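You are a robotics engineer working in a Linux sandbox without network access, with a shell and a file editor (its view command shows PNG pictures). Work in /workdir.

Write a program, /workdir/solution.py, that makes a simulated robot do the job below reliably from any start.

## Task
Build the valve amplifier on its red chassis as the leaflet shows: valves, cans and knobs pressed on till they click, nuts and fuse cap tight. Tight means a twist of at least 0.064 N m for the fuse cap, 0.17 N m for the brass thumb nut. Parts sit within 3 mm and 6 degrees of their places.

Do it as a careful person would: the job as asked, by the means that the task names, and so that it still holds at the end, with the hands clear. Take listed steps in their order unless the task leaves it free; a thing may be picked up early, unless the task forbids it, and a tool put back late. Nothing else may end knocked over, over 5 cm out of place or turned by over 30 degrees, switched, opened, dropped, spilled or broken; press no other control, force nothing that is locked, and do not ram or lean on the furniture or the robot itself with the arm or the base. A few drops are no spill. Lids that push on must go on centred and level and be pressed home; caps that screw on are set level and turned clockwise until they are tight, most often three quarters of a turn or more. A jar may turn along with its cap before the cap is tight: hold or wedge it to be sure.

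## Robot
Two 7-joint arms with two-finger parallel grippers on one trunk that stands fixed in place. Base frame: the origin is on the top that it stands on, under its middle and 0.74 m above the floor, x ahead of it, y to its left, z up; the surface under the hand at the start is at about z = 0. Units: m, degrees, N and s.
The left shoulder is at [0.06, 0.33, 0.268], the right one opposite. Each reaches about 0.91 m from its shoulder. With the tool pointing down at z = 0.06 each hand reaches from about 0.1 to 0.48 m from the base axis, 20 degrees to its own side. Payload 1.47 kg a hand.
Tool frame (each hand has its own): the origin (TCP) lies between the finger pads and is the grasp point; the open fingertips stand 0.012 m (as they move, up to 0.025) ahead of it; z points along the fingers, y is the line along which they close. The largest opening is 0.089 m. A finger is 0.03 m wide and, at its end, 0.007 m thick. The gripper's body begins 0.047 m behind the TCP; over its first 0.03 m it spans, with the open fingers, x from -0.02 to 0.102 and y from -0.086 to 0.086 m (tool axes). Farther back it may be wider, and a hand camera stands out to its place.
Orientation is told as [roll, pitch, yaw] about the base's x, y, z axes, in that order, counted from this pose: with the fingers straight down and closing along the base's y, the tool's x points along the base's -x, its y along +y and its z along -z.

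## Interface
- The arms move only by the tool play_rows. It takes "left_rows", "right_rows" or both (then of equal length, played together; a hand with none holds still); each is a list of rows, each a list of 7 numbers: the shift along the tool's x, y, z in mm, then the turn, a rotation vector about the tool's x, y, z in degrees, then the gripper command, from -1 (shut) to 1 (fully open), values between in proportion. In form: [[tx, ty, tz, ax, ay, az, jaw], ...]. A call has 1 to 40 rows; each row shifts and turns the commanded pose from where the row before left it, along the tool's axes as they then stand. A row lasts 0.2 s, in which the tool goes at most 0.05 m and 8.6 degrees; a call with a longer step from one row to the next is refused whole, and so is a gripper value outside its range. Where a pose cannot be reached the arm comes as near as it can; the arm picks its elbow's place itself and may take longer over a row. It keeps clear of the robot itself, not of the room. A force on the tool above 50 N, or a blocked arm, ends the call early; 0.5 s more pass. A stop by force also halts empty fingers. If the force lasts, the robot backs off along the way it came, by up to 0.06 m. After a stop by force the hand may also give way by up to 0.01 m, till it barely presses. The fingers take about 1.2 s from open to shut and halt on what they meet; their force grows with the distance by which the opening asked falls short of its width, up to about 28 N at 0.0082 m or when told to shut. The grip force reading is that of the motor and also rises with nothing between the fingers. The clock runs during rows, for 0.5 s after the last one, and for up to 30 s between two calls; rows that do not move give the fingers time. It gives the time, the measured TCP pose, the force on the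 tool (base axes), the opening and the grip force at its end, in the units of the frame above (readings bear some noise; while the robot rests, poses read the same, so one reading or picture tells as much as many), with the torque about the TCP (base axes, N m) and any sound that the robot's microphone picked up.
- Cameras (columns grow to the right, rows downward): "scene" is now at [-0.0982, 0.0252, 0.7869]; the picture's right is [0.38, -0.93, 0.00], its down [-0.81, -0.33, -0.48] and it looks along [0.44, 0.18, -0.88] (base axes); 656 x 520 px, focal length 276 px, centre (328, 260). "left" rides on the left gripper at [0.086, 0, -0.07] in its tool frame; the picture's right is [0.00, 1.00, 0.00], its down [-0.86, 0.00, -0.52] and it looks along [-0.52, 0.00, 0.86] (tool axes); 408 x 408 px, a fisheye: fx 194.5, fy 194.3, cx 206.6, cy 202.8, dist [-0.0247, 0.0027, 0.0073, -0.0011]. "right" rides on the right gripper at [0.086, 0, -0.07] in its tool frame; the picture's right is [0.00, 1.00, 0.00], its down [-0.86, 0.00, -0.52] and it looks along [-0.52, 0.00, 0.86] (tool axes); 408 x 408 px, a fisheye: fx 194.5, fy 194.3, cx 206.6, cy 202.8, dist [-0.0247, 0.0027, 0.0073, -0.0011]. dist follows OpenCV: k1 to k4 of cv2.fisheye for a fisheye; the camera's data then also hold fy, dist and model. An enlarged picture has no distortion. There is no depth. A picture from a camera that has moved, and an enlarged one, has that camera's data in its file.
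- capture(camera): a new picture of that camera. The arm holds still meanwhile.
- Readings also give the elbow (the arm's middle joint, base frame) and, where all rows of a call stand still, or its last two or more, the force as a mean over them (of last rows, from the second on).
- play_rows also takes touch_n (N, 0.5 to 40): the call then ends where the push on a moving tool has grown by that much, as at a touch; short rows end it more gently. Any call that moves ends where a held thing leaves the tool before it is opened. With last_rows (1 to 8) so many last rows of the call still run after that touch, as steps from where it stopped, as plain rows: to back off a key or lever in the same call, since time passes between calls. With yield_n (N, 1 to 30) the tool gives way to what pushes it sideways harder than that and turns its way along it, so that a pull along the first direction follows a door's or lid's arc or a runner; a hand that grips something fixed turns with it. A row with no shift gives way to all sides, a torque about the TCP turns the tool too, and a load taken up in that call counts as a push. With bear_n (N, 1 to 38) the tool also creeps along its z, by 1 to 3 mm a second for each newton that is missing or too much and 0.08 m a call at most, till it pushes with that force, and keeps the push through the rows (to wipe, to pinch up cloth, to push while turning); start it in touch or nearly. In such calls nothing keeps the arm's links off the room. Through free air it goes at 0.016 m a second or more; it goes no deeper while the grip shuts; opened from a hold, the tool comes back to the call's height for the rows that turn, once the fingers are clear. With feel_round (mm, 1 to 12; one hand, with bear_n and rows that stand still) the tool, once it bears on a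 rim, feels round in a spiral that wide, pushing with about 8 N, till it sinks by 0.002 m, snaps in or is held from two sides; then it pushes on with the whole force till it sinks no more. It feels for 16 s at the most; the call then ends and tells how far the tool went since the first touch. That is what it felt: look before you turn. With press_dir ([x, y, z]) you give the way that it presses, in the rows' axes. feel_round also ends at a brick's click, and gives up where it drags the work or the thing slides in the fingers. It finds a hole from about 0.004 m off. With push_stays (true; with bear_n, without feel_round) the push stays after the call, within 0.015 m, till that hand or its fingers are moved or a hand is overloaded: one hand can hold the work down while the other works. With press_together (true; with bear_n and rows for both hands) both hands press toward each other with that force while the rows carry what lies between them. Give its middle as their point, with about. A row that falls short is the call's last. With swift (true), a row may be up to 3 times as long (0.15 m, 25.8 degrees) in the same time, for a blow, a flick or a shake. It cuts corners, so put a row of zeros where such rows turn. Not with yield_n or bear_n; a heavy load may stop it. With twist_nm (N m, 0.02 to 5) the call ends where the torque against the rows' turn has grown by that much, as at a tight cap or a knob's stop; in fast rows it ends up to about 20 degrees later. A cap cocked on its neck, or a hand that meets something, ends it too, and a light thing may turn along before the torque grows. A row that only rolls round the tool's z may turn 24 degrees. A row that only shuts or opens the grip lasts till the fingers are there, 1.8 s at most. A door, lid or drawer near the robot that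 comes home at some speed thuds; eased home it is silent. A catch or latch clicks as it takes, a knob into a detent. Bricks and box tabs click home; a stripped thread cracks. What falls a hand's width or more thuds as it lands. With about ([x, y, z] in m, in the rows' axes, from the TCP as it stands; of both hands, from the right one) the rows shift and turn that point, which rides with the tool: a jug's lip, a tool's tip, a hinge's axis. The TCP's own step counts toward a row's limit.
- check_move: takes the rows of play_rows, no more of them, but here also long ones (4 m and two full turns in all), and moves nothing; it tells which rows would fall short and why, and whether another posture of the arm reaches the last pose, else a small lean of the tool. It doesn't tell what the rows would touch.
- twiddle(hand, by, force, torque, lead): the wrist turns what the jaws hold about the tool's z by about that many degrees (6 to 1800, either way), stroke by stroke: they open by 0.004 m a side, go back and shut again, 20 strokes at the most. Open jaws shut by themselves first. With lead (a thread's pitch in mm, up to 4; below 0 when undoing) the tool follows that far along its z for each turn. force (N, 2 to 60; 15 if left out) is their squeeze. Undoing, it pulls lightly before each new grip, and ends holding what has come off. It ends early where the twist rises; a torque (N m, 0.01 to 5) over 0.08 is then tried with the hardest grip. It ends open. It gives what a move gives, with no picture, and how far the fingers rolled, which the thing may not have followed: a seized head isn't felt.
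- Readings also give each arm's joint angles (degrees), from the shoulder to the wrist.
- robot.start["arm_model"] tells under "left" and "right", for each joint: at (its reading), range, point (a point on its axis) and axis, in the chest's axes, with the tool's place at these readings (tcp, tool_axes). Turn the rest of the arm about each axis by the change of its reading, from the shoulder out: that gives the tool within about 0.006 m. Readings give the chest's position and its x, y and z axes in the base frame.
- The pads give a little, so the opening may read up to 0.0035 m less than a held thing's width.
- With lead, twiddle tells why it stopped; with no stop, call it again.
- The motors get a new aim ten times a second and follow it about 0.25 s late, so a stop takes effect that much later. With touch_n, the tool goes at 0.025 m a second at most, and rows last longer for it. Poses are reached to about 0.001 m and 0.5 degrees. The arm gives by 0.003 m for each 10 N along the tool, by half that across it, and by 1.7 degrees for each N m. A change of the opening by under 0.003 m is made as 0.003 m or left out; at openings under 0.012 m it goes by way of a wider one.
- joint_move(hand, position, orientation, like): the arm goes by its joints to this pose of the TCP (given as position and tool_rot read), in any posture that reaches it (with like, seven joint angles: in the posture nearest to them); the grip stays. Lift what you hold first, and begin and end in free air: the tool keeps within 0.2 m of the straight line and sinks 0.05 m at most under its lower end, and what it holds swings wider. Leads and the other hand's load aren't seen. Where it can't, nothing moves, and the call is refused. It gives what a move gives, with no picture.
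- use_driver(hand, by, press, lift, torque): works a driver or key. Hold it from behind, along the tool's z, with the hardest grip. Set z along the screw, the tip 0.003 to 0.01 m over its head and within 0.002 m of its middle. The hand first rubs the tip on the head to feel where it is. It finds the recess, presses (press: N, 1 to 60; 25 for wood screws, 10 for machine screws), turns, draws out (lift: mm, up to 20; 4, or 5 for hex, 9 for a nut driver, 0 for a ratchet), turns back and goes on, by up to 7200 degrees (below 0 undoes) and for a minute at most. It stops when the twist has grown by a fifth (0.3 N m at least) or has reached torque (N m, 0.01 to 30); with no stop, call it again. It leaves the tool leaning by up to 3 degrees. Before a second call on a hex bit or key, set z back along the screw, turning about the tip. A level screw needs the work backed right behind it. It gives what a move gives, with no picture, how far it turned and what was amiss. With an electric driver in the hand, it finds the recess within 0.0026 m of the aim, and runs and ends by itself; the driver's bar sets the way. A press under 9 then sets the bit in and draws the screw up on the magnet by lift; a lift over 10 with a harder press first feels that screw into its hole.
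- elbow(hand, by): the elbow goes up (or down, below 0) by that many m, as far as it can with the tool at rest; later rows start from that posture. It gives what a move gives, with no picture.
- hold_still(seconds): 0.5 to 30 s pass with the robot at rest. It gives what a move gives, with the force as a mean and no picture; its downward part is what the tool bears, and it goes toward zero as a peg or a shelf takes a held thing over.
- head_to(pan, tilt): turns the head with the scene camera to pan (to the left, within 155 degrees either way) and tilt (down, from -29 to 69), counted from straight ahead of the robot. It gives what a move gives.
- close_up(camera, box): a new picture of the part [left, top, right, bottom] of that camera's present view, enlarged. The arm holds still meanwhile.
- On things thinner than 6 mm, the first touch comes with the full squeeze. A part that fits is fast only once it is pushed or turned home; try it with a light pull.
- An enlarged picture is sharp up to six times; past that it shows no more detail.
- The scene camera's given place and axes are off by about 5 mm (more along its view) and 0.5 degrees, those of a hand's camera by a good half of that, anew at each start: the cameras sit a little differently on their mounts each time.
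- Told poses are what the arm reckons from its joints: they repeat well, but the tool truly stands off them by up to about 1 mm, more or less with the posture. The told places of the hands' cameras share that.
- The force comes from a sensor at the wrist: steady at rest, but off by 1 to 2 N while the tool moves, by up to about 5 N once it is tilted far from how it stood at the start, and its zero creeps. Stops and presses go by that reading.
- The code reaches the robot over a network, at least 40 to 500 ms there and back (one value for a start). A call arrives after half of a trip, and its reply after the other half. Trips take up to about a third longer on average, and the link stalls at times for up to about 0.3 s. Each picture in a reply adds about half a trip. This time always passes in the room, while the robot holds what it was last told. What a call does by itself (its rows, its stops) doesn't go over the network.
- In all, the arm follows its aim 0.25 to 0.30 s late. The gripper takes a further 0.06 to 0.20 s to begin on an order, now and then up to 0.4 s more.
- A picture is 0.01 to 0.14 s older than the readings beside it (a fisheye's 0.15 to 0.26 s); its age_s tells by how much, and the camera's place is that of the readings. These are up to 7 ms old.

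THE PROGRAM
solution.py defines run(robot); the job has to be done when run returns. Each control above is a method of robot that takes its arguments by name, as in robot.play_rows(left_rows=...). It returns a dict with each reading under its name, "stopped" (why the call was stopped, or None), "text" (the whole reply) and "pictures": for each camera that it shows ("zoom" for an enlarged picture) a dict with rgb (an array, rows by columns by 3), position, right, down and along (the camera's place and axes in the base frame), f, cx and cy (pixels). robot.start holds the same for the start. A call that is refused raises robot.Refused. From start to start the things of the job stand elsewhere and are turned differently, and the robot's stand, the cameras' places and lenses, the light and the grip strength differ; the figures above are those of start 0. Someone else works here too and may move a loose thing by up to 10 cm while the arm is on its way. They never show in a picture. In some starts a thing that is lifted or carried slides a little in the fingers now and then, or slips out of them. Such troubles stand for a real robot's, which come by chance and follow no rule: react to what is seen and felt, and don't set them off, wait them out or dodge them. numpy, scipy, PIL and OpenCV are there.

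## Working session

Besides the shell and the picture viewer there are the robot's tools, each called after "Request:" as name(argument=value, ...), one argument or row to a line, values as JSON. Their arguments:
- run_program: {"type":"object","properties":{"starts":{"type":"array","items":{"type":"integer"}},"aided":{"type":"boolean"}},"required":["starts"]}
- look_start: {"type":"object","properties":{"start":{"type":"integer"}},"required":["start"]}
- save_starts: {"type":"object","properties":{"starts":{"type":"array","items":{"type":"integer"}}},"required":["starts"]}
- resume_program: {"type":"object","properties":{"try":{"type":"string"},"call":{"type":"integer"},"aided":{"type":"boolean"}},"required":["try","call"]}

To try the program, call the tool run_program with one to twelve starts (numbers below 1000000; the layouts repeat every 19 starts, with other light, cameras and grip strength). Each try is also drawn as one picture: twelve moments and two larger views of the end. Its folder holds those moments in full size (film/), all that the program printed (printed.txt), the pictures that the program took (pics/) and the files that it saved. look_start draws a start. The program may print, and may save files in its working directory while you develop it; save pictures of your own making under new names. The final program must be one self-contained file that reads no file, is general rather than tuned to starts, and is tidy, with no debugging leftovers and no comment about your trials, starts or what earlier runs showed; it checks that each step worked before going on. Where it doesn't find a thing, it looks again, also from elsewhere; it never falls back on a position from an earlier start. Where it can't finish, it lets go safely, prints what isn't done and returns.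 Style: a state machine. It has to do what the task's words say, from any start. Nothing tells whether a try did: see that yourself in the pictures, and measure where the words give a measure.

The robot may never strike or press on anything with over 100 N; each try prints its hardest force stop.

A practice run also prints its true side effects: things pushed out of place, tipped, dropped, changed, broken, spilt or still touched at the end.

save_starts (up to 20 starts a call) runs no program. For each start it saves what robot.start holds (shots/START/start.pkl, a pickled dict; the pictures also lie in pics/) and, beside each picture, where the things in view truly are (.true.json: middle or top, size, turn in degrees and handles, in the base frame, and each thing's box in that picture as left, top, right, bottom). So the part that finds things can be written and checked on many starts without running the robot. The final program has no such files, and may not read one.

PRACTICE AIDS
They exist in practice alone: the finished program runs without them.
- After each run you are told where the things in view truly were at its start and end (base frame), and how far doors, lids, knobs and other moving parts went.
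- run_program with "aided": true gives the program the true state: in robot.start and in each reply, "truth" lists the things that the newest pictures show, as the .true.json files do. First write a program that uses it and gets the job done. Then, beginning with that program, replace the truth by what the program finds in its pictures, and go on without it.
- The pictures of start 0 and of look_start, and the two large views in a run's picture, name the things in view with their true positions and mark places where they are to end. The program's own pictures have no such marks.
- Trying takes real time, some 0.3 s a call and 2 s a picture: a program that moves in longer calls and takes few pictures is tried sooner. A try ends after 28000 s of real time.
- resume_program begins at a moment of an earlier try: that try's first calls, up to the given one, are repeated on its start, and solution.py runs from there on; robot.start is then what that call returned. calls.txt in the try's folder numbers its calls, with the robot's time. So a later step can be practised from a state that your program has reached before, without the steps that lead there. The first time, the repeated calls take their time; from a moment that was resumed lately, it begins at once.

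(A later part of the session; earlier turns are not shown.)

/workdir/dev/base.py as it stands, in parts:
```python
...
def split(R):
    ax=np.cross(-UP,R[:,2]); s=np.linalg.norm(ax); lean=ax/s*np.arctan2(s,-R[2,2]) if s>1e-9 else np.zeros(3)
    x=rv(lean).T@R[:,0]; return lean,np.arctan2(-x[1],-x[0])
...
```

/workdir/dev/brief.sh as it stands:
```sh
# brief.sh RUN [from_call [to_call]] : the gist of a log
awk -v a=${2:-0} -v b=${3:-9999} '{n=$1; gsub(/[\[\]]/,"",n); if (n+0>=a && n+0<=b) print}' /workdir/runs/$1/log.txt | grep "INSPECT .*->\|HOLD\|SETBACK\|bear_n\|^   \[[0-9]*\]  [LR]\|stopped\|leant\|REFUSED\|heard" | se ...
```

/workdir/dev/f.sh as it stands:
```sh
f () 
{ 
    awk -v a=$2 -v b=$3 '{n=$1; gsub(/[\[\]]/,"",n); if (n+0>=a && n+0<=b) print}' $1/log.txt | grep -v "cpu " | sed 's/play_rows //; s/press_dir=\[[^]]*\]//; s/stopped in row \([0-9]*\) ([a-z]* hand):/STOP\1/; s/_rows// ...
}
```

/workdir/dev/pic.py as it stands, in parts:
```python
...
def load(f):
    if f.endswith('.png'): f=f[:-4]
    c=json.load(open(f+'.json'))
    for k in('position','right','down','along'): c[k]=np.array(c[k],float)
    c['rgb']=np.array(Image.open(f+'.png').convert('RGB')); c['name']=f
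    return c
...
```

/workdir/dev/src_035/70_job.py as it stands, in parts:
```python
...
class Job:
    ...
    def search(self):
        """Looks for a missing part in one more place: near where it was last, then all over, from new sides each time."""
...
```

```bash
cd /workdir/runs; . ../dev/f.sh; f 036_start314 150 194 250 | grep -v close_up | sed 's/ T\[[^]]*\]//'
```

```text
150 207.0 check_move left=9  every row is in reach
151 210.5 left=9 swift=True  L [296.9,440.0,143.0] [0.2,0.2,124.9] F[0.2,0.4,0.3] w39.4/0.1 q[-38,-38,14,164,11,54,-89]
   [152] INSPECT small valve [296.6 459.1  19. ] -> [296.2 459.9  20.1] [0.48, -0.87, -0.05] s1.04 err[ 0.2 -1.1  1.1] tilt 93/90
   [152] == PICK first small valve
153 210.5 check_move left=17  left hand would fall short: row 16 (row 16: the arm would meet the robot's body; short by 0.012 m and 0.0 degrees; another posture of the arm reaches the last pose)
154 210.5 check_move left=17  left hand would fall short: row 16 (row 16: the arm would meet the robot's body; short by 0.015 m and 0.0 degrees; another posture of the arm reaches the last pose)
155 210.5 check_move left=17  every row is in reach
156 216.2 left=12 swift=True  L [274.0,463.2,68.2] [22.1,-25.5,-72.0] F[0.0,-0.2,0.0] w28.1/0.1 q[-65,-26,14,174,63,45,10]
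157 218.6 left=9 touch_n=4  L [282.3,469.1,44.9] [22.1,-25.0,-71.6] F[0.4,0.0,0.2] w28.1/0.0 q[-62,-16,15,172,71,38,3]
158 220.0 left=1  L [282.4,469.1,44.9] [22.1,-25.0,-71.6] F[0.4,0.0,0.2] w0.0/21.4 q[-62,-16,15,172,71,38,3]
   [158] SETBACK the fingers did not close on the part as they should
   [158] == RECOVER first small valve
159 221.6 left=1  L [282.4,469.1,44.9] [22.1,-25.0,-71.6] F[0.4,0.0,0.3] w8.2/0.1 q[-62,-16,15,172,71,38,3]
160 222.8 left=3  L [263.5,459.1,100.9] [22.2,-24.8,-71.5] F[0.2,0.2,0.3] w8.2/0.1 q[-67,-40,12,176,53,54,19]
   [160] == CHOOSE first small valve
   [160] == INSPECT first small valve
161 222.8 check_move left=6  every row is in reach
162 224.9 left=6 swift=True  L [281.3,419.7,192.1] [0.1,0.0,-31.6] F[0.1,0.0,0.2] w8.2/0.0 q[-72,-64,41,159,36,81,91]
164 224.9 check_move left=8  every row is in reach
165 227.4 left=8 swift=True  L [364.9,422.1,143.5] [0.3,-0.2,-152.0] F[-0.2,0.2,0.3] w8.2/0.1 q[-53,-28,36,153,21,52,-6]
   [166] INSPECT small valve [336.9 463.7  19.3] -> [336.7 467.4  19.7] [-1.0, -0.02, -0.02] s1.12 err[-1.3  0.4 -0.3] tilt 91/90
   [166] == PICK first small valve
167 227.4 check_move left=18  every row is in reach
168 233.7 left=12 swift=True  L [336.2,432.2,122.4] [21.9,-37.6,-51.0] F[0.2,0.2,0.1] w28.9/0.0 q[2,-59,-78,181,-48,20,114] left hand out of reach, approached as far as the arm can: row 7 (row 7: the arm would meet the robot's bod
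   [168] SETBACK the left hand did not get there: out of reach
   [168] == RECOVER first small valve
   [168] == CHOOSE first small valve
   [168] == INSPECT first small valve
169 233.7 check_move left=5  every row is in reach
170 235.6 left=5 swift=True  L [280.6,419.9,192.0] [0.2,-0.2,-31.0] F[0.3,0.4,0.5] w28.9/0.0 q[14,-56,-31,160,-27,74,152]
172 235.6 check_move left=7  every row is in reach
173 237.9 left=7 swift=True  L [383.2,404.8,142.7] [-0.3,0.0,-131.2] F[0.1,0.5,0.4] w28.9/0.1 q[53,-43,-63,149,-43,63,70]
   [174] INSPECT small valve [336.7 467.4  19.7] -> [336.9 466.6  19.4] [-1.0, -0.03, -0.01] s1.23 err[-1.1 -0.4 -0.6] tilt 91/90
   [174] == PICK first small valve
175 237.9 check_move left=17  every row is in reach
176 243.9 left=11 swift=True  L [326.1,466.0,70.0] [-0.1,-45.6,1.9] F[0.3,0.4,0.1] w28.9/0.0 q[-3,-88,-123,178,-119,41,175]
177 246.5 left=10 touch_n=4  L [326.7,466.3,40.0] [-0.1,-45.6,1.9] F[0.0,0.1,0.1] w28.9/0.2 q[-1,-90,-132,174,-128,41,174]
178 247.7 left=1  L [326.7,466.5,40.1] [-0.1,-45.6,1.4] F[0.2,0.2,0.6] w20.7/27.7 q[-1,-90,-132,174,-127,41,174]
179 248.7 left=2  L [326.7,465.2,90.2] [-0.1,-45.5,1.4] F[0.3,0.3,-0.2] w20.7/28.1 q[-6,-90,-117,180,-112,45,174]
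   [179]  L phi45[-18,29]x8
   [179] == DECIDE first small valve
   [179] == FIT first small valve
180 248.7 check_move left=9  left hand would fall short: row 3, 4, 5, 6, 7 (row 3: joint 4 at its end (1 is at the shoulder); short by 0.043 m and 9.0 degrees; another posture of the arm reaches the last pose)
181 248.7 check_move left=10  left hand would fall short: row 3, 4, 5, 6, 7, 8, 9, 10 (row 3: joint 4 at its end (1 is at the shoulder); short by 0.05 m and 12.0 degrees; another posture of the arm reaches the last pose)
182 248.7 check_move left=11  left hand would fall short: row 3, 4, 5, 6, 7, 8, 9, 10, 11 (row 3: joint 4 at its end (1 is at the shoulder); short by 0.046 m and 13.0 degrees; another posture of the arm reaches the last pose)
183 248.7 check_move left=10  left hand would fall short: row 3, 4, 5, 6, 7, 8 (row 3: joint 4 at its end (1 is at the shoulder); short by 0.044 m and 9.0 degrees; another posture of the arm reaches the last pose)
184 248.7 check_move left=11  left hand would fall short: row 3, 4, 5, 6, 7, 8, 9, 10, 11 (row 3: joint 4 at its end (1 is at the shoulder); short by 0.051 m and 15.0 degrees; another posture of the arm reaches the last pose)
185 248.7 check_move left=11  left hand would fall short: row 3, 4, 5, 6, 7, 8, 9, 10, 11 (row 3: joint 4 at its end (1 is at the shoulder); short by 0.05 m and 12.0 degrees; another posture of the arm reaches the last pose)
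186 248.7 check_move left=10  left hand would fall short: row 3, 4, 5, 6, 7, 8, 9, 10 (row 3: joint 4 at its end (1 is at the shoulder); short by 0.04 m and 9.0 degrees; another posture of the arm reaches the last pose)
187 248.7 check_move left=12  left hand would fall short: row 3, 4, 5, 6, 7, 8, 9, 10, 11, 12 (row 3: joint 4 at its end (1 is at the shoulder); short by 0.043 m and 11.0 degrees; another posture of the arm reaches the last pose)
188 248.7 check_move left=20  left hand would fall short: row 4, 5, 6, 7, 8, 9, 10, 11, 12, 13, 14, 15, 16, 17, 18, 19, 20 (row 4: joint 4 at its end (1 is at the shoulder); short by 0.019 m and 18.0 degrees; another posture of the arm reaches the la
189 248.7 check_move left=11  left hand would fall short: row 3, 4, 5, 6, 7, 8, 9, 10, 11 (row 3: joint 4 at its end (1 is at the shoulder); short by 0.047 m and 10.0 degrees; another posture of the arm reaches the last pose)
190 248.7 check_move left=12  left hand would fall short: row 3, 4, 5, 6, 7, 8, 9, 10, 11, 12 (row 3: joint 4 at its end (1 is at the shoulder); short by 0.049 m and 15.0 degrees; another posture of the arm reaches the last pose)
191 248.7 check_move left=11  left hand would fall short: row 3, 4, 5, 6, 7, 8 (row 3: joint 4 at its end (1 is at the shoulder); short by 0.051 m and 10.0 degrees; another posture of the arm reaches the last pose)
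   [191] SETBACK found nowhere to look from
   [191] == RECOVER first small valve
192 251.4 left=2  L [327.2,468.5,140.1] [-0.1,-45.5,1.4] F[-0.2,0.4,-0.1] w20.7/27.7 q[-6,-94,-96,181,-92,48,175] left hand out of reach, approached as far as the arm can: row 2 (row 2: the arm would meet the robot's body; short b
   [193] HOLD phi45[-18,29]x8  err[-1.7 -0.3 -0.6] tilt 90/90 -> phi45[-18,29]x8  err[-1.7 -0.3 -0.6] tilt 90/90
   [193] == DECIDE first small valve
   [193] == FIT first small valve
194 251.4 check_move left=6  left hand would fall short: row 1, 2, 3, 4, 5, 6 (row 1: the arm would meet the robot's body; short by 0.068 m and 15.0 degrees; another posture of the arm reaches the last pose)
```

```bash
cd /workdir/runs; . ../dev/f.sh; f 036_start317 895 930 250 | grep -v close_up | sed 's/ T\[[^]]*\]//'
```

```text
895 1732.7 left=13 swift=True  L [223.3,142.0,107.8] [-0.2,0.0,-79.9] F[-0.1,0.8,0.9] w22.8/28.2 q[-12,-69,64,164,59,77,103]
   [895] HOLD phi0[-7,30]x6  err[-53.9 -12.8  32. ] tilt 0/0 -> phi0[-7,30]x6  err[-53.9 -12.8  32. ] tilt 0/0
896 1735.1 left=6 touch_n=4  L [223.6,140.3,91.1] [-0.2,0.1,-80.0] F[-0.3,0.9,0.4] w22.8/27.7 q[-9,-61,65,165,59,68,106]
897 1742.6 left=3 bear_n=32  feel_round=4  L [223.4,138.6,70.6] [0.4,2.2,-80.5] F[0.6,0.1,-0.9] w22.8/27.9 q[0,-42,61,167,48,50,116] the left tool went since the first touch: [-0.0005, -0.0007, -0.0057] heard: snap STOP3 it sank a
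898 1744.1 left=1  L [223.3,138.7,71.6] [0.5,2.2,-80.5] F[-0.4,1.0,0.7] w33.2/0.1 q[0,-43,61,167,48,51,116]
899 1745.4 left=2  L [222.9,139.1,121.1] [0.6,2.1,-80.5] F[-0.4,0.7,0.5] w33.2/0.1 q[3,-52,51,164,41,63,117]
   [899] == CHOOSE right knob
   [899] == INSPECT right knob
900 1745.4 check_move left=14  every row is in reach
901 1753.9 left=14 swift=True  L [254.8,531.7,144.1] [-0.2,0.1,179.3] F[-0.7,1.0,0.4] w33.2/0.1 q[-14,-38,-33,160,-24,55,-27]
903 1753.9 check_move left=7  every row is in reach
904 1757.3 left=7 swift=True  L [190.0,571.9,141.9] [0.1,0.0,-80.2] F[-0.6,0.8,0.9] w33.2/0.0 q[-42,-35,-20,162,-14,53,49]
   [905] INSPECT knob [258.5 594.3  18.4] -> [259.3 593.4  18.5] [0.0, 0.0, 1.0] s1.55 err[ 0.3  0.4 -0.5] tilt 0/0
   [905] == PICK right knob
906 1757.3 check_move left=14  every row is in reach
907 1762.1 left=9 swift=True  L [259.0,592.8,65.0] [-0.3,0.1,19.7] F[-0.8,0.9,0.8] w39.3/0.1 q[-54,-8,1,157,1,31,146]
908 1765.0 left=10 touch_n=4  L [259.7,593.9,35.2] [0.1,0.2,20.1] F[-0.7,1.1,0.9] w39.3/0.0 q[-54,-2,1,157,0,24,148]
909 1766.8 left=1  L [259.8,593.9,35.3] [0.2,0.2,20.1] F[-0.6,0.8,0.9] w22.8/28.1 q[-54,-2,1,157,0,24,148]
910 1768.1 left=2  L [260.0,593.7,85.4] [0.2,0.2,20.1] F[-0.7,0.8,0.6] w22.8/28.0 q[-54,-12,1,156,0,36,148]
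   [910]  L phi0[-8,29]x1
   [910] == DECIDE right knob
   [910] == FIT right knob
911 1768.1 check_move left=20  every row is in reach
912 1773.8 left=20 swift=True  L [335.5,170.3,291.6] [0.1,-0.2,60.3] F[-0.9,0.9,0.5] w22.8/28.4 q[45,-32,-11,135,-6,77,-83]
   [913] CHASSIS 303.5 228.8 15.58 ([0.303, 0.229, 0.077], 16.0) 
914 1773.8 check_move left=7  every row is in reach
915 1776.7 left=4 swift=True  L [328.3,177.5,106.8] [0.1,0.4,109.7] F[-0.7,0.7,1.0] w22.8/27.9 q[34,-20,-5,159,-2,41,-39]
   [916] HOLD phi0[-8,29]x1  err[-0.5 -1.2  0. ] tilt 0/0 -> phi0[-8,29]x1  err[-0.5 -1.2  0. ] tilt 0/0
917 1779.4 left=6 touch_n=4  L [328.3,177.5,90.3] [-0.3,0.3,110.2] F[-0.7,1.0,0.6] w22.8/28.5 q[34,-17,-4,160,-2,37,-38]
918 1783.3 left=3 bear_n=32  feel_round=4  L [328.4,175.2,70.1] [0.0,0.2,109.8] F[-1.1,0.9,2.3] w22.4/28.2 q[34,-13,-4,161,-2,32,-39] the left tool went since the first touch: [-0.0006, -0.0009, -0.0153] STOP3 it sank and bears ag
919 1786.2 left=10 bear_n=38   L [328.8,175.0,70.0] [0.0,0.0,109.9] F[-15.2,7.6,36.1] w22.4/27.6 q[34,-13,-4,161,-2,32,-39]
920 1787.3 left=1  L [328.8,175.0,70.0] [0.0,0.0,109.9] F[-15.1,7.8,36.2] w22.4/28.0 q[34,-13,-4,161,-2,32,-39]
   [920] SETBACK the part did not go home
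   [920] == RECOVER right knob
921 1788.8 left=3  L [327.6,176.0,116.1] [-0.1,0.5,109.9] F[-0.7,0.7,0.4] w22.4/27.8 q[34,-22,-4,159,-2,43,-39]
   [922] HOLD phi0[-8,29]x1  err[-0.1 -1.7 -4.7] tilt 0/0 -> phi-1[-13,24]x0  err[-0.2 -1.5 -0.1] tilt 2/0
   [922] == DECIDE right knob
   [922] == PUT_DOWN right knob
   [922] SETBACK found nowhere to put the part down
   [922] == RECOVER right knob
923 1791.2 left=2  L [327.8,175.7,176.2] [-0.1,0.5,110.0] F[-0.7,0.7,0.6] w22.4/28.3 q[33,-29,-3,153,-2,56,-39]
   [924] HOLD phi-1[-13,24]x0  err[ 0.  -0.8  0. ] tilt 2/0 -> phi-1[-13,24]x0  err[ 0.  -0.8  0. ] tilt 2/0
   [924] == DECIDE right knob
   [924] == PUT_DOWN right knob
   [924] SETBACK found nowhere to put the part down
   [924] == RECOVER right knob
925 1793.8 left=3  L [327.8,175.9,236.2] [-0.1,0.4,110.0] F[-1.1,0.5,0.4] w22.4/28.3 q[33,-33,-3,146,-2,67,-39]
   [926] HOLD phi-1[-13,24]x0  err[ 0.  -1.6  0. ] tilt 1/0 -> phi-1[-13,24]x0  err[ 0.  -1.6  0. ] tilt 1/0
   [926] == DECIDE right knob
   [926] == PUT_DOWN right knob
   [926] SETBACK found nowhere to put the part down
   [926] == RECOVER right knob
   [927] HOLD phi-1[-13,24]x0  err[ 0.  -1.6  1. ] tilt 1/0 -> phi-1[-13,24]x0  err[ 0.  -1.6  1. ] tilt 1/0
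   [927] == DECIDE right knob
   [927] == PUT_DOWN right knob
   [927] SETBACK found nowhere to put the part down
   [927] == RECOVER right knob
   [928] HOLD phi-1[-13,24]x0  err[ 0.  -1.6  1. ] tilt 1/0 -> phi-1[-13,24]x0  err[ 0.  -1.6  1. ] tilt 1/0
   [928] == DECIDE right knob
   [928] == PUT_DOWN right knob
   [928] SETBACK found nowhere to put the part down
   [928] == RECOVER right knob
   [929] HOLD phi-1[-13,24]x0  err[ 0.  -1.6  1. ] tilt 1/0 -> phi-1[-13,24]x0  err[ 0.  -1.6  1. ] tilt 1/0
   [929] == DECIDE right knob
   [929] == PUT_DOWN right knob
   [929] SETBACK found nowhere to put the part down
   [929] == RECOVER right knob
   [930] HOLD phi-1[-13,24]x0  err[ 0.  -1.6  1. ] tilt 1/0 -> phi-1[-13,24]x0  err[ 0.  -1.6  1. ] tilt 1/0
   [930] == DECIDE right knob
   [930] == PUT_DOWN right knob
   [930] SETBACK found nowhere to put the part down
```

```bash
cd /workdir/runs; . ../dev/f.sh; g(){ echo "-- $1"; f 036_start$1 $2 $3 290 | grep -v "close_up\|check_move\|== " | sed 's/ T\[[^]]*\]//; s/ q\[[^]]*\]//; s/the [a-z]* tool went since the first touch/went/'; }; g 308 284 300; g 312 244 260; g 307 184 200
```

```text
-- 308
   [284] HOLD phi0[5,42]x-1  err[ 0.  -0.   0.1] tilt 0/0 -> phi0[5,42]x-1  err[ 0.  -0.   0.1] tilt 0/0
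285 411.1 right=7 touch_n=4  R [327.1,207.6,171.0] [-0.1,0.4,-149.9] F[0.6,-0.7,0.2] w27.6/27.8
286 431.6 right=3 bear_n=28  feel_round=4  R [326.7,209.1,114.0] [-0.2,0.1,-151.7] F[-1.1,1.3,4.5] w27.6/27.9 went: [-0.0012, 0.0013, -0.0015]
287 433.2 right=10 bear_n=38   R [329.5,210.1,106.3] [0.2,0.5,-151.9] F[-0.6,-1.1,2.1] w27.6/27.6 stops so far: 1, the hardest at 50 N STOP6 the force on the tool passed its limit at 50 N (the readings are from after the stop)
288 434.0 right=1  R [329.8,210.6,106.3] [0.1,0.6,-151.9] F[0.0,-0.6,0.6] w27.6/28.0 stops so far: 1, the hardest at 50 N
   [288] SETBACK the part did not go home
289 435.3 right=3  R [329.6,210.8,166.4] [0.1,0.7,-151.9] F[0.5,-0.8,-0.6] w27.6/27.9 stops so far: 1, the hardest at 50 N
   [290] HOLD phi0[5,42]x-1  err[ 1.   0.4 -9.9] tilt 0/2 -> phi0[5,42]x-1  err[ 1.   0.4 -9.9] tilt 0/2
292 437.1 right=3 swift=True  R [266.4,273.4,229.5] [0.0,0.1,-152.1] F[0.3,-0.1,0.3] w27.6/27.4 stops so far: 1, the hardest at 50 N
   [293] CHASSIS 290.7 205.6 176.22 ([0.291, 0.204, 0.077], 176.0) 
295 438.9 right=3 swift=True  R [327.5,208.4,187.1] [0.1,0.0,-169.8] F[0.4,0.0,-0.7] w27.6/28.1 stops so far: 1, the hardest at 50 N
   [296] HOLD phi0[5,42]x-1  err[ 1.5  0.2 -9.2] tilt 0/2 -> phi2[-4,34]x-1  err[1.1 0.1 0. ] tilt 2/2
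297 441.6 right=9 touch_n=4  R [326.6,208.6,162.2] [0.0,2.6,-170.2] F[0.2,-0.8,0.3] w27.6/27.8 stops so far: 1, the hardest at 50 N
298 463.0 right=3 bear_n=28  feel_round=5  R [326.0,206.2,95.3] [-0.5,3.7,-170.2] F[2.3,-1.8,18.0] w27.6/28.3 went: [-0.0009, -0.003, -0.0109] stops so far: 1, the hardest at 50 N
299 465.6 right=10 bear_n=38   R [326.0,206.5,71.4] [-0.3,3.6,-170.1] F[-4.1,-10.5,38.1] w27.6/28.3 heard: snap stops so far: 1, the hardest at 50 N
300 466.6 right=1  R [326.0,206.5,71.4] [-0.3,3.6,-170.1] F[-3.9,-10.3,38.0] w27.6/28.3 stops so far: 1, the hardest at 50 N
-- 312
   [244] HOLD phi45[15,63]x-20  err[-0.  -0.8  0.2] tilt 0/1 -> phi45[15,63]x-20  err[-0.  -0.8  0.2] tilt 0/1
245 340.9 left=6 touch_n=4  L [378.9,173.8,184.8] [0.3,44.9,-139.4] F[0.0,0.2,0.1] w29.2/28.0
246 362.4 left=3 bear_n=28  feel_round=4  L [368.0,168.4,113.1] [2.2,51.5,-138.3] F[0.0,0.4,2.1] w29.2/28.4 went: [-0.0114, -0.0056, -0.016] STOP3 it sank and bears again, or is held from two sides
247 365.0 left=10 bear_n=38   L [370.8,166.5,109.5] [1.5,52.7,-138.5] F[-1.9,5.5,37.5] w28.8/27.8
248 365.8 left=1  L [370.9,166.5,109.5] [1.5,52.7,-138.5] F[-1.9,5.5,37.2] w28.8/27.7
   [248] SETBACK the part did not go home
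249 367.0 left=3  L [367.2,170.5,155.5] [1.9,51.4,-138.7] F[-0.2,0.6,0.6] w28.8/28.0
   [250] HOLD phi45[15,63]x-20  err[ -1.1  -0.5 -11. ] tilt 6/13 -> phi45[15,63]x-20  err[ -1.1  -0.5 -11. ] tilt 6/13
252 369.6 left=7 swift=True  L [302.3,235.6,228.7] [0.0,0.1,-138.6] F[-0.2,-0.5,0.0] w28.8/27.3
   [253] CHASSIS 310.4 187.7 174.07 ([0.311, 0.188, 0.077], 174.0) 
255 371.4 left=4 swift=True  L [376.2,179.3,199.8] [0.6,45.1,-159.3] F[-0.1,0.1,0.4] w28.8/27.8
   [256] HOLD phi45[15,63]x-20  err[ -2.6  -0.8 -10.7] tilt 0/7 -> phi45[15,63]x-20  err[ -2.6  -0.8 -10.7] tilt 0/7
257 373.5 left=6 touch_n=4  L [376.7,179.5,184.3] [-0.2,45.2,-160.3] F[-0.4,0.2,0.4] w28.8/28.4
258 379.5 left=3 bear_n=28  feel_round=5  L [377.9,180.3,116.6] [-1.2,46.5,-160.7] F[-0.3,-0.3,0.3] w28.8/27.6 went: [0.0013, 0.0028, -0.0494] STOP3 it sank and bears again, or is held from two sides
259 381.0 left=10 bear_n=38   L [378.7,179.3,104.6] [-0.9,47.9,-160.3] F[-1.7,-0.3,0.2] w28.8/28.0 heard: snap stops so far: 1, the hardest at 50 N STOP5 the force on the tool passed its limit at 50 N (the readings are from after the stop)
260 381.9 left=1  L [378.7,179.3,104.6] [-0.9,47.9,-160.3] F[-0.7,0.3,-0.2] w28.8/28.2 stops so far: 1, the hardest at 50 N
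-- 307
   [184] HOLD phi-0[1,38]x0  err[-0.6 -0.7  0.7] tilt 0/0 -> phi-0[1,38]x0  err[-0.6 -0.7  0.7] tilt 0/0
185 311.1 right=6 touch_n=4  R [269.4,304.7,113.5] [0.1,-0.1,109.9] F[0.2,0.2,-0.1] w20.7/28.3
186 329.0 right=3 bear_n=28  feel_round=4  R [266.3,309.4,104.1] [-0.7,-0.4,109.7] F[2.7,-1.0,7.9] w21.3/28.5 went: [-0.0032, 0.0037, -0.004]
187 331.7 right=10 bear_n=38   R [266.5,313.0,97.5] [-0.9,-1.4,109.8] F[-1.2,-11.4,37.1] w20.7/27.9
188 332.8 right=1  R [266.5,313.0,97.5] [-0.9,-1.4,109.8] F[-1.3,-11.3,37.2] w20.7/28.0
   [188] SETBACK the part did not go home
189 334.1 right=2  R [261.5,308.5,127.5] [-0.1,-0.4,110.0] F[0.1,0.6,0.2] w20.7/28.2
   [190] HOLD phi-0[1,38]x0  err[-1.4  1.4 -4.7] tilt 0/3 -> phi-0[1,38]x0  err[-1.4  1.4 -4.7] tilt 0/3
193 340.3 right=20 swift=True  R [259.5,313.8,233.5] [0.0,0.1,29.9] F[0.2,0.3,-0.1] w20.7/27.7
   [194] CHASSIS 274.7 225.3 -90.02 ([0.275, 0.225, 0.077], -90.0) 
196 344.1 right=10 swift=True  R [269.8,305.2,129.0] [0.1,-0.4,-99.9] F[0.0,0.2,-0.1] w20.7/28.6
   [197] HOLD phi-0[1,38]x0  err[-1.1 -0.6 -4.2] tilt 0/3 -> phi-0[1,38]x0  err[-1.1 -0.6 -4.2] tilt 0/3
198 346.5 right=6 touch_n=4  R [269.4,305.2,113.6] [-0.1,0.0,-99.8] F[-0.2,0.3,-0.2] w20.7/27.9
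199 350.3 right=3 bear_n=28  feel_round=5  R [268.9,306.1,96.1] [-0.2,-0.2,-99.8] F[0.2,0.6,0.0] w20.7/27.7 went: [-0.0004, 0.0012, -0.0076] heard: snap STOP3 it sank and bears again, or is held from two sides
200 351.7 right=1  R [268.9,306.1,96.0] [-0.2,-0.2,-99.8] F[0.1,0.3,-0.2] w30.9/0.0
```

```bash
cd /workdir/runs; . ../dev/f.sh; g(){ echo "-- $1"; f 036_start$1 $2 $3 290 | grep -v "close_up\|check_move\|== " | sed 's/ T\[[^]]*\]//; s/ q\[[^]]*\]//; s/the [a-z]* tool went since the first touch/went/'; }; g 308 657 676; g 311 607 626; g 312 584 615; g 317 728 747
```

```text
-- 308
658 1097.1 right=4 swift=True  R [204.9,269.2,142.4] [-0.1,0.0,-100.0] F[0.6,0.3,-0.1] w22.7/27.3 stops so far: 1, the hardest at 50 N
   [659] HOLD phi0[5,42]x-1  err[-0.3  0.3 -2.3] tilt 0/1 -> phi0[5,42]x-1  err[-0.3  0.3 -2.3] tilt 0/1
660 1099.2 right=6 touch_n=4  R [205.5,271.3,127.2] [0.1,0.6,-100.1] F[0.6,-0.2,-0.1] w22.7/28.2 stops so far: 1, the hardest at 50 N
661 1102.6 right=14 bear_n=3   R [205.9,271.2,106.6] [0.1,0.6,-100.1] F[0.3,0.0,0.4] w22.7/27.8 stops so far: 1, the hardest at 50 N
662 1120.2 right=3 bear_n=5  feel_round=4  R [204.9,272.1,102.4] [-0.3,0.4,-99.9] F[-1.3,-1.5,6.0] w22.7/27.8 went: [-0.0008, 0.0004, -0.0004] stops so far: 1, the hardest at 50 N
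   [663] HOLD phi0[5,42]x-1  err[-0.4  0.5 -2.3] tilt 0/1 -> phi0[5,42]x-1  err[-0.4  0.5 -2.3] tilt 0/1
   [663] SETBACK the part did not go home
664 1121.9 right=3  R [206.7,271.1,159.2] [0.1,0.6,-99.9] F[0.1,-0.1,-0.1] w22.7/28.2 stops so far: 1, the hardest at 50 N
   [665] HOLD phi0[5,42]x-1  err[-0.3  0.5 -2.5] tilt 0/2 -> phi0[5,42]x-1  err[-0.3  0.5 -2.5] tilt 0/2
667 1124.5 right=3 swift=True  R [326.0,228.9,229.2] [0.2,0.0,-100.1] F[0.6,-0.1,-0.2] w22.7/28.4 stops so far: 1, the hardest at 50 N
   [668] CHASSIS 290.5 205.8 176.17 ([0.291, 0.205, 0.077], 176.0) 
670 1127.4 right=5 swift=True  R [205.3,269.3,144.1] [-0.2,0.2,-79.9] F[0.3,-0.1,0.1] w22.7/28.1 stops so far: 1, the hardest at 50 N
   [671] HOLD phi0[5,42]x-1  err[ 0.3  0.5 -1.6] tilt 0/2 -> phi0[5,42]x-1  err[ 0.3  0.5 -1.6] tilt 0/2
672 1129.5 right=6 touch_n=4  R [203.8,270.5,126.2] [-0.2,0.2,-79.9] F[0.4,0.0,0.0] w22.7/28.4 stops so far: 1, the hardest at 50 N
673 1133.0 right=14 bear_n=3   R [204.3,270.2,105.7] [-0.2,0.2,-79.9] F[0.1,0.0,-0.4] w22.7/28.1 stops so far: 1, the hardest at 50 N
674 1150.8 right=3 bear_n=5  feel_round=5  R [203.5,268.5,96.6] [0.2,0.7,-80.1] F[3.5,0.2,4.4] w22.7/27.8 went: [-0.0015, -0.0018, -0.0002] stops so far: 1, the hardest at 50 N
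675 1152.4 right=1  R [203.5,268.3,96.4] [0.3,0.6,-80.1] F[0.4,0.1,0.1] w33.1/0.0 stops so far: 1, the hardest at 50 N
676 1153.5 right=2  R [200.5,268.0,143.3] [-0.2,0.6,-80.1] F[0.5,0.2,0.2] w33.1/0.0 stops so far: 1, the hardest at 50 N
-- 311
608 1172.3 left=5 swift=True  L [400.9,171.7,141.9] [0.1,0.0,100.1] F[0.3,-0.2,-0.4] w22.8/27.5
   [609] HOLD phi-0[4,41]x-0  err[-0.2  0.9 -0.2] tilt 0/1 -> phi-0[4,41]x-0  err[-0.2  0.9 -0.2] tilt 0/1
610 1175.1 left=6 touch_n=4  L [401.8,171.0,126.2] [0.2,0.0,100.1] F[0.4,-0.1,-0.5] w22.8/27.8
611 1178.8 left=14 bear_n=3   L [402.3,170.8,105.6] [0.2,0.0,100.1] F[0.5,-0.3,-0.6] w22.8/27.6
612 1196.2 left=3 bear_n=5  feel_round=4  L [400.5,170.9,101.7] [0.0,-0.2,98.8] F[0.5,0.1,-0.6] w22.8/28.2 went: [-0.0019, 0.0001, -0.0024]
   [613] HOLD phi-0[4,41]x-0  err[-0.6  1.2 -0.4] tilt 0/0 -> phi-0[4,41]x-0  err[-0.6  1.2 -0.4] tilt 0/0
   [613] SETBACK the part did not go home
614 1198.4 left=3  L [399.9,171.3,162.4] [-0.1,-0.1,99.6] F[0.5,0.0,-0.7] w22.8/27.7
   [615] HOLD phi-0[4,41]x-0  err[-0.1  0.6  0.3] tilt 0/0 -> phi-0[4,41]x-0  err[-0.1  0.6  0.3] tilt 0/0
617 1201.3 left=4 swift=True  L [258.5,192.2,228.7] [-0.1,-0.1,99.6] F[0.5,-0.1,-0.7] w22.8/27.7
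   [618] CHASSIS 306.8 221.6 4.97 ([0.306, 0.222, 0.077], 5.0) 
620 1204.0 left=4 swift=True  L [401.7,170.9,142.1] [-0.1,0.1,79.8] F[0.7,0.0,-0.5] w22.8/27.7
   [621] HOLD phi-0[4,41]x-0  err[0.8 1.1 0. ] tilt 0/0 -> phi-0[4,41]x-0  err[0.8 1.1 0. ] tilt 0/0
622 1206.7 left=6 touch_n=4  L [400.4,171.9,125.7] [0.0,0.0,79.8] F[0.3,0.0,-0.6] w22.8/27.9
623 1210.4 left=14 bear_n=3   L [400.6,171.8,105.0] [0.0,0.0,79.8] F[0.4,0.0,-0.5] w22.8/27.7
624 1215.6 left=3 bear_n=5  feel_round=5  L [401.2,171.2,98.4] [0.0,-0.1,80.4] F[1.4,0.2,0.0] w22.8/28.4 went: [0.0, -0.0001, 0.0] STOP3 it sank and bears again, or is held from two sides
625 1217.5 left=1  L [401.1,171.2,98.3] [0.0,-0.1,80.4] F[0.4,0.2,-0.7] w33.1/0.1
626 1218.8 left=2  L [401.2,171.0,149.7] [-0.2,-0.1,80.4] F[0.6,0.1,-0.6] w33.1/0.0
-- 312
585 991.0 right=4 swift=True  R [224.6,248.5,140.6] [-0.1,-0.2,-100.0] F[0.1,0.2,0.1] w22.9/27.2 stops so far: 1, the hardest at 50 N
   [586] HOLD phi-0[2,39]x0  err[-0.4 -0.2 -0.2] tilt 0/1 -> phi-0[2,39]x0  err[-0.4 -0.2 -0.2] tilt 0/1
587 993.0 right=6 touch_n=4  R [224.9,249.0,123.9] [0.2,0.5,-100.1] F[-0.1,0.2,0.1] w22.9/27.8 stops so far: 1, the hardest at 50 N
588 996.4 right=14 bear_n=3   R [224.8,248.9,105.5] [0.2,0.4,-100.1] F[-0.2,0.2,-0.1] w22.9/28.3 stops so far: 1, the hardest at 50 N
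589 1013.8 right=3 bear_n=5  feel_round=4  R [224.1,249.2,101.2] [-0.2,0.9,-100.8] F[-2.3,2.2,4.7] w22.9/27.7 went: [-0.0006, -0.0001, -0.0004] stops so far: 1, the hardest at 50 N
   [590] HOLD phi-0[2,39]x0  err[-0.8 -1.  -0.6] tilt 1/1 -> phi-0[2,39]x0  err[-0.8 -1.  -0.6] tilt 1/1
   [590] SETBACK the part did not go home
591 1015.2 right=2  R [226.0,247.6,158.6] [0.0,0.4,-99.8] F[-0.3,0.4,0.2] w22.9/28.0 stops so far: 1, the hardest at 50 N
   [592] HOLD phi-0[2,39]x0  err[-0.9  0.2 -1.2] tilt 0/1 -> phi-0[2,39]x0  err[-0.9  0.2 -1.2] tilt 0/1
594 1017.8 right=3 swift=True  R [349.6,206.5,229.9] [0.1,-0.2,-99.9] F[-0.4,-0.1,-0.2] w22.9/28.0 stops so far: 1, the hardest at 50 N
   [595] CHASSIS 309.2 184.7 175.42 ([0.309, 0.186, 0.077], 175.0) 
597 1019.8 right=5 swift=True  R [224.0,248.6,139.5] [-0.2,0.0,-80.0] F[-0.2,0.2,0.2] w22.9/28.6 stops so far: 1, the hardest at 50 N
   [598] HOLD phi-0[2,39]x0  err[-0.2 -0.  -0.3] tilt 0/0 -> phi-0[2,39]x0  err[-0.2 -0.  -0.3] tilt 0/0
599 1022.6 right=6 touch_n=4  R [225.4,249.8,124.8] [0.2,0.1,-80.0] F[-0.5,0.2,0.1] w22.9/28.0 stops so far: 1, the hardest at 50 N
600 1026.0 right=14 bear_n=3   R [225.7,249.2,107.9] [0.2,0.0,-80.0] F[-0.4,0.0,0.4] w22.9/27.8 stops so far: 1, the hardest at 50 N
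601 1043.8 right=3 bear_n=5  feel_round=5  R [227.5,243.1,100.5] [0.4,0.1,-80.0] F[0.0,-0.8,5.4] w22.9/27.6 went: [0.0021, -0.0062, -0.0006] stops so far: 1, the hardest at 50 N
   [602] HOLD phi-0[2,39]x0  err[ 0.6 -2.4 -1.3] tilt 0/7 -> phi-0[2,39]x0  err[ 0.6 -2.4 -1.3] tilt 0/7
   [602] SETBACK the part did not go home
603 1045.2 right=3  R [225.5,242.7,157.1] [0.2,0.0,-80.0] F[-0.3,-0.1,0.0] w22.9/28.2 stops so far: 1, the hardest at 50 N
   [604] HOLD phi-0[2,39]x0  err[ 0.5 -1.9 -0.7] tilt 0/7 -> phi-8[-1,40]x2  err[ 0.3 -0.7 -0.2] tilt 8/7
606 1047.8 right=7 swift=True  R [379.7,206.8,229.8] [0.1,-0.1,-80.3] F[-0.4,0.2,0.0] w22.9/28.5 stops so far: 1, the hardest at 50 N
   [607] CHASSIS 309.6 184.0 175.40 ([0.309, 0.186, 0.077], 175.0) 
609 1050.3 right=7 swift=True  R [223.8,250.8,140.1] [-0.4,-8.0,-119.6] F[-0.1,0.4,0.1] w22.9/27.7 stops so far: 1, the hardest at 50 N
   [610] HOLD phi-8[-1,40]x2  err[-0.4  0.1 -0.2] tilt 0/1 -> phi-8[-1,40]x2  err[-0.4  0.1 -0.2] tilt 0/1
611 1052.3 right=6 touch_n=4  R [226.5,250.2,123.6] [0.3,-7.9,-120.2] F[-0.1,0.0,-0.1] w22.9/27.8 stops so far: 1, the hardest at 50 N
612 1055.7 right=14 bear_n=3   R [226.6,250.0,104.3] [0.3,-7.9,-120.2] F[0.0,0.0,0.1] w22.9/27.8 stops so far: 1, the hardest at 50 N
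613 1073.1 right=3 bear_n=5  feel_round=5  R [229.9,248.1,100.8] [-0.7,-7.6,-120.1] F[-4.5,4.0,5.4] w22.9/28.1 went: [0.0032, -0.0028, -0.0005] stops so far: 1, the hardest at 50 N
   [614] HOLD phi-8[-1,40]x2  err[-0.3 -1.4 -0.5] tilt 1/2 -> phi-8[-1,40]x2  err[-0.3 -1.4 -0.5] tilt 1/2
   [614] SETBACK the part did not go home
615 1074.6 right=3  R [233.7,244.8,156.3] [0.4,-8.1,-120.2] F[-0.5,-0.1,-0.2] w22.9/27.7 stops so far: 1, the hardest at 50 N
-- 317
729 1400.8 left=5 swift=True  L [405.3,195.9,138.6] [0.0,0.4,109.6] F[-0.8,1.0,0.8] w22.4/27.3
   [730] HOLD phi0[1,38]x0  err[-0.6 -1.3  0.3] tilt 0/1 -> phi0[1,38]x0  err[-0.6 -1.3  0.3] tilt 0/1
731 1403.6 left=6 touch_n=4  L [405.9,196.1,123.0] [0.1,0.4,110.2] F[-0.8,0.6,0.4] w22.4/28.0
732 1407.3 left=14 bear_n=3   L [405.8,195.9,110.2] [0.1,0.4,110.2] F[-0.9,0.9,0.4] w22.4/28.3
733 1425.4 left=3 bear_n=5  feel_round=4  L [405.4,195.2,99.4] [-0.2,0.3,110.8] F[1.7,-0.2,0.9] w22.4/27.7 went: [-0.001, -0.0011, -0.0025]
   [734] HOLD phi0[1,38]x0  err[ 0.5 -0.9  0.1] tilt 0/1 -> phi0[1,38]x0  err[ 0.5 -0.9  0.1] tilt 0/1
   [734] SETBACK the part did not go home
735 1427.5 left=2  L [404.4,195.6,159.3] [-0.1,0.2,109.6] F[-0.5,0.4,0.4] w22.4/27.9
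   [736] HOLD phi0[1,38]x0  err[-0.5 -0.5  0. ] tilt 0/1 -> phi0[1,38]x0  err[-0.5 -0.5  0. ] tilt 0/1
738 1430.6 left=4 swift=True  L [260.8,190.3,228.4] [0.2,0.1,109.6] F[-0.7,0.5,0.4] w22.4/28.3
   [739] CHASSIS 303.4 228.3 15.48 ([0.303, 0.228, 0.077], 16.0) 
741 1433.5 left=4 swift=True  L [405.8,197.3,139.8] [-0.1,0.1,90.1] F[-0.8,0.2,0.3] w22.4/28.0
   [742] HOLD phi0[1,38]x0  err[-0.2  0.2  0.5] tilt 0/1 -> phi0[1,38]x0  err[-0.2  0.2  0.5] tilt 0/1
743 1436.3 left=6 touch_n=4  L [405.7,196.2,123.2] [-0.1,0.1,90.1] F[-0.7,0.6,0.4] w22.4/27.5
744 1440.0 left=14 bear_n=3   L [405.2,196.2,108.4] [-0.1,0.1,90.0] F[-0.9,0.5,0.4] w22.4/28.1
745 1450.1 left=3 bear_n=5  feel_round=5  L [406.0,196.0,96.1] [0.2,0.3,89.4] F[-0.7,0.4,1.0] w22.4/27.8 went: [0.0, 0.0008, 0.0] STOP3 it sank and bears again, or is held from two sides
746 1451.6 left=1  L [406.0,196.1,96.0] [0.2,0.3,89.4] F[-0.7,0.8,0.2] w33.2/0.0
747 1452.8 left=2  L [405.7,196.6,145.5] [0.1,0.3,89.4] F[-0.5,0.7,0.0] w33.2/0.0
```

```bash
cd /workdir/runs; cat > ../dev/stat1.py <<'E'
import re,sys,glob,collections
C=collections.defaultdict(lambda:[0,0]); Q=[]
for d in sorted(sum([glob.glob(f'/workdir/runs/{r}_*') for r in sys.argv[1:]],[])):
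    st=None
    L=open(d+'/log.txt').read().split('\n')
    for i,l in enumerate(L):
        m=re.search(r'== (\w+) (.*)',l)
        if m:
            st=(m[1],re.sub(r'(first|second|middle|left|right) ','',m[2])); C[st][0]+=1
        if 'SETBACK' in l: C[st][1]+=1
        m=re.search(r'swift=True .* ([LR]) .*q\[([^\]]*)\]',l)
        if m and 'check_move' in L[i-1]: Q.append((m[1],abs(int(m[2].split(',')[2])),d[-3:]))
for k,v in sorted(C.items()):
    if v[1]: print(k,v)
for h in 'LR': print(h,[(t,sum(q[1]>t for q in Q if q[0]==h)) for t in (0,45,60,70,80,90)])
print(collections.Counter(q[2] for q in Q if q[1]>70))
E
python ../dev/stat1.py 030 036; python - <<'E'
import sys; sys.path.insert(0,'/workdir/dev')
import pickle
class U(pickle.Unpickler):
    def find_class(s,m,n):
        try: return super().find_class(m,n)
        except Exception: return type(n,(),{})
R=U(open('036_start308/rec.pkl','rb')).load()
last=None
for r in R:
    v=[(t['centre'],t['tilt']) for t in r['truth'] if 'small valve' in t['name'] and abs(t['centre'][0]-.326)<.01 and abs(t['centre'][1]-.207)<.01]
    if v and v!=last: print(r['n'],r['step'],v); last=v
E
grep -h "small valve middle" /dev/null; . ../dev/f.sh; f 036_start308 225 240 250 | grep "bear_n"
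```

```text
('CLEAR_WAY', 'small valve') [3, 2]
('FIT', 'can') [48, 2]
('FIT', 'fuse') [25, 3]
('FIT', 'fuse cap') [28, 6]
('FIT', 'guard') [24, 2]
('FIT', 'knob') [68, 3]
('FIT', 'nut') [46, 2]
('FIT', 'small valve') [59, 13]
('INSPECT', 'knob') [79, 1]
('PASS_OVER', 'power valve') [27, 1]
('PICK', 'can') [50, 1]
('PICK', 'fuse cap') [24, 1]
('PICK', 'knob') [76, 4]
('PICK', 'nut') [49, 2]
('PICK', 'small valve') [63, 7]
('PUT_DOWN', 'knob') [11, 7]
('PUT_DOWN', 'small valve') [8, 1]
('SEARCH', 'guard') [92, 13]
L [(0, 1766), (45, 210), (60, 85), (70, 54), (80, 30), (90, 22)]
R [(0, 1634), (45, 282), (60, 133), (70, 90), (80, 81), (90, 74)]
Counter({'316': 17, '129': 16, '306': 15, '317': 12, '311': 10, '315': 10, '131': 9, '307': 9, '138': 8, '139': 6, '137': 4, '304': 4, '124': 3, '127': 3, '128': 3, '136': 3, '126': 2, '305': 2, '312': 2, '313': 2, '314': 2, '130': 1, '132': 1})
213 second small valve [([0.327, 0.207, 0.101], 1)]
222 first can [([0.327, 0.207, 0.075], 2)]
290 second can [([0.326, 0.208, 0.077], 3)]
305 guard [([0.326, 0.207, 0.078], 3)]
599 second nut [([0.326, 0.207, 0.078], 2)]
679 fuse cap [([0.326, 0.206, 0.078], 2)]
826 fuse cap [([0.326, 0.207, 0.078], 2)]
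```

```bash
cd /workdir/runs; cat > ../dev/stat2.py <<'E'
import re,sys,glob,collections
import numpy as np
C=collections.defaultdict(list)
for d in sorted(sum([glob.glob(f'/workdir/runs/{r}_*') for r in sys.argv[1:]],[])):
    L=open(d+'/log.txt').read().split('\n'); st=hold=None
    for i,l in enumerate(L):
        m=re.search(r'== (\w+) (.*)',l)
        if m: st=re.sub(r'(first|second|middle|left|right) ','',m[2])
        if 'HOLD' in l: hold=l.split('->')[1].strip()
        if 'feel_round' in l:
            w=re.search(r'first touch: \[([^\]]*)\]',l); w=np.array([float(v) for v in w[1].split(',')])*1e3 if w else np.zeros(3)
            dt=float(l.split()[1])-float([x for x in L[:i] if x[0].isdigit()][-1].split()[1])
            z=lambda l: float(re.search(r' [LR] \[([^\]]*)\]',l)[1].split(',')[2])
            nx=L[i+1] if 'bear_n=38' in L[i+1] else ''
            bad=any('SETBACK' in x for x in L[i:i+6])
            C[st].append((d[-12:].replace('_start',':'),l.split()[0],hold,'snap' in l,'sank' in l,round(dt),w.round(1).tolist(),z(l),nx and (z(nx),'snap' in nx),bad))
for k,v in C.items():
    print('==',k,len(v),'snap at once',sum(x[3] for x in v),'mean s',np.mean([x[5] for x in v]).round(),'went z',np.percentile([x[6][2] for x in v if not x[-1]],[5,50,95]).round(1))
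    for x in v:
        if x[-1] or x[-2]: print('  ',*x)
E
python ../dev/stat2.py 028 030 035 036 | cut -c1-170
```

```text
== rectifier 38 snap at once 36 mean s 5.0 went z [-11.2  -8.2  -7. ]
   030:126 85 phi0[7,44]x-0  err[-0.3  0.5 -0.3] tilt 0/1 False False 18 [-1.9, -0.1, -3.9] 117.5 (109.6, True) False
   036:307 87 phi0[7,44]x-0  err[ 0.6 -0.2  0.1] tilt 0/1 False False 18 [0.7, 1.2, -4.0] 117.9 (109.3, True) False
== power valve 71 snap at once 69 mean s 5.0 went z [-11.1  -8.1  -7.2]
   028:125 122 phi-0[1,38]x-0  err[ 0.1 -0.2 -0.7] tilt 0/0 False False 18 [-1.4, 3.7, -3.9] 116.9 (113.5, False) True
   036:307 124 phi0[2,39]x-1  err[-0.4 -0.1  0.3] tilt 0/0 False False 18 [3.5, 3.0, -3.9] 118.2 (108.4, True) False
== small valve 69 snap at once 63 mean s 8.0 went z [-8.3 -6.4 -4.2]
   028:136 165 phi0[7,44]x-0  err[-0.3 -0.1 -1.9] tilt 0/1 False False 18 [-0.3, -0.4, -3.1] 107.3 (93.3, True) False
   030:124 230 phi0[8,45]x-0  err[-0.4 -0.4  0.4] tilt 0/1 False False 18 [0.0, -0.7, -2.8] 112.1 (96.3, True) False
   030:127 193 phi-0[2,39]x-1  err[-0.5  0.5  1.2] tilt 0/1 False False 18 [2.0, -3.2, -3.8] 105.8 (94.0, True) False
   030:138 167 phi0[3,40]x-0  err[0.7 0.1 1.7] tilt 0/1 False False 18 [-2.3, 0.9, -3.9] 106.1 (89.2, True) False
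   036:306 224 phi-0[6,43]x1  err[-0.6  0.7  0.4] tilt 0/1 False False 18 [-5.3, 2.6, -4.8] 108.0 (96.7, False) False
   036:307 186 phi-0[1,38]x0  err[-0.6 -0.7  0.7] tilt 0/0 False False 18 [-3.2, 3.7, -4.0] 104.1 (97.5, False) True
== can 69 snap at once 55 mean s 13.0 went z [-14.5  -9.3  -1. ]
   028:123 272 phi0[7,44]x1  err[ 0.3 -0.4  0.4] tilt 0/0 False False 21 [-0.8, 1.7, -1.2] 108.6 (71.8, True) False
   028:124 273 phi-0[6,43]x-0  err[-0.1 -0.2  1.2] tilt 0/0 False False 21 [1.3, 2.9, -1.0] 109.1 (70.3, True) False
   028:126 242 phi-0[7,44]x-0  err[-0.9 -0.2 -0.5] tilt 0/0 False False 21 [-0.2, 0.1, -1.2] 108.0 (74.5, True) False
   028:126 281 phi1[7,45]x-1  err[-1.8  2.   2.5] tilt 1/1 False False 21 [0.8, -0.2, -1.0] 111.5 (70.7, True) False
   028:130 262 phi0[7,44]x-1  err[-0.3 -0.1 -0.7] tilt 0/1 False False 21 [-1.5, -1.4, -0.4] 104.4 (99.6, True) False
   030:128 290 phi-1[8,46]x0  err[ 0.2  0.1 -0.5] tilt 0/1 False False 21 [-1.7, 2.5, -1.2] 108.9 (72.9, True) False
   030:137 273 phi0[6,43]x0  err[ 1.  -0.9  0.6] tilt 0/0 False False 21 [2.2, 0.1, -0.6] 109.2 (76.6, True) False
   035:127 209 phi0[6,43]x-0  err[-1.1 -0.2  1.4] tilt 0/0 False True 15 [4.1, -5.4, -12.8] 104.6 (70.6, True) False
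   036:304 280 phi30[8,55]x-11  err[ 0.1 -0.3 -0.4] tilt 0/1 False False 22 [0.2, 3.2, -2.2] 112.7 (95.9, True) False
   036:308 286 phi0[5,42]x-1  err[ 0.  -0.   0.1] tilt 0/0 False False 20 [-1.2, 1.3, -1.5] 114.0 (106.3, False) True
   036:308 298 phi2[-4,34]x-1  err[1.1 0.1 0. ] tilt 2/2 False False 21 [-0.9, -3.0, -10.9] 95.3 (71.4, True) False
   036:312 246 phi45[15,63]x-20  err[-0.  -0.8  0.2] tilt 0/1 False True 22 [-11.4, -5.6, -16.0] 113.1 (109.5, False) True
   036:312 258 phi45[15,63]x-20  err[ -2.6  -0.8 -10.7] tilt 0/7 False True 6 [1.3, 2.8, -49.4] 116.6 (104.6, True) False
   036:313 294 phi-0[7,44]x0  err[-0.2  0.2 -0.1] tilt 0/1 False False 21 [-0.4, 1.6, -0.4] 110.6 (74.2, True) False
== guard 35 snap at once 0 mean s 9.0 went z [-18.1  -0.8   0. ]
   028:128 286 phi90[-14,16]x-1  err[ 0.3 -1.4 -1.4] tilt 90/0 False True 3 [-0.3, -0.1, -6.9] 162.5  True
   028:130 285 phi91[-15,16]x-1  err[-3.8 -0.6 -5.4] tilt 92/0 False True 7 [-4.9, -0.5, -18.3] 159.2  True
   028:130 297 phi91[-15,16]x-1  err[-4.1 -0.2 -5.6] tilt 90/3 False True 7 [-4.6, 1.0, -18.0] 159.4  True
   028:130 309 phi91[-15,16]x-1  err[-4.  -0.9 -5.8] tilt 90/3 False True 12 [-5.9, -0.7, -18.4] 158.8  True
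   030:128 313 phi90[-15,15]x0  err[-0.3  0.4 -0.5] tilt 90/0 False True 3 [0.0, -0.5, -7.1] 163.2  True
== nut 41 snap at once 0 mean s 6.0 went z [-6.2 -5.8 -0.1]
== fuse 29 snap at once 0 mean s 10.0 went z [-14.  -13.9  -0.1]
   036:307 564 phi-0[4,41]x1  err[-0.6  0.7  0.5] tilt 0/1 False True 6 [-1.0, -1.4, -20.4] 83.7  True
   036:307 577 phi-0[4,41]x1  err[ 0.1 -0.2 -5.8] tilt 0/1 False True 5 [-1.9, -1.7, -13.9] 83.6  True
   036:307 590 phi-0[4,41]x1  err[ 0.2 -0.1 -6.5] tilt 0/0 False True 10 [-1.2, -1.5, 0.0] 83.9  True
== fuse cap 36 snap at once 0 mean s 10.0 went z [-5.9 -5.6  0.2]
   036:308 662 phi0[5,42]x-1  err[-0.3  0.3 -2.3] tilt 0/1 False False 18 [-0.8, 0.4, -0.4] 102.4  True
   036:311 612 phi-0[4,41]x-0  err[-0.2  0.9 -0.2] tilt 0/1 False False 17 [-1.9, 0.1, -2.4] 101.7  True
   036:312 589 phi-0[2,39]x0  err[-0.4 -0.2 -0.2] tilt 0/1 False False 17 [-0.6, -0.1, -0.4] 101.2  True
   036:312 601 phi-0[2,39]x0  err[-0.2 -0.  -0.3] tilt 0/0 False False 18 [2.1, -6.2, -0.6] 100.5  True
   036:312 613 phi-8[-1,40]x2  err[-0.4  0.1 -0.2] tilt 0/1 False False 17 [3.2, -2.8, -0.5] 100.8  True
   036:317 733 phi0[1,38]x0  err[-0.6 -1.3  0.3] tilt 0/1 False False 18 [-1.0, -1.1, -2.5] 99.4  True
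== knob 84 snap at once 82 mean s 6.0 went z [-21.2 -13.9  -1.7]
   030:124 895 phi0[-0,37]x-0  err[-0.5  1.  -1.6] tilt 0/3 False True 11 [2.8, 1.5, -7.6] 84.3 (83.5, False) False
   036:317 918 phi0[-8,29]x1  err[-0.5 -1.2  0. ] tilt 0/0 False True 4 [-0.6, -0.9, -15.3] 70.1 (70.0, False) True
```

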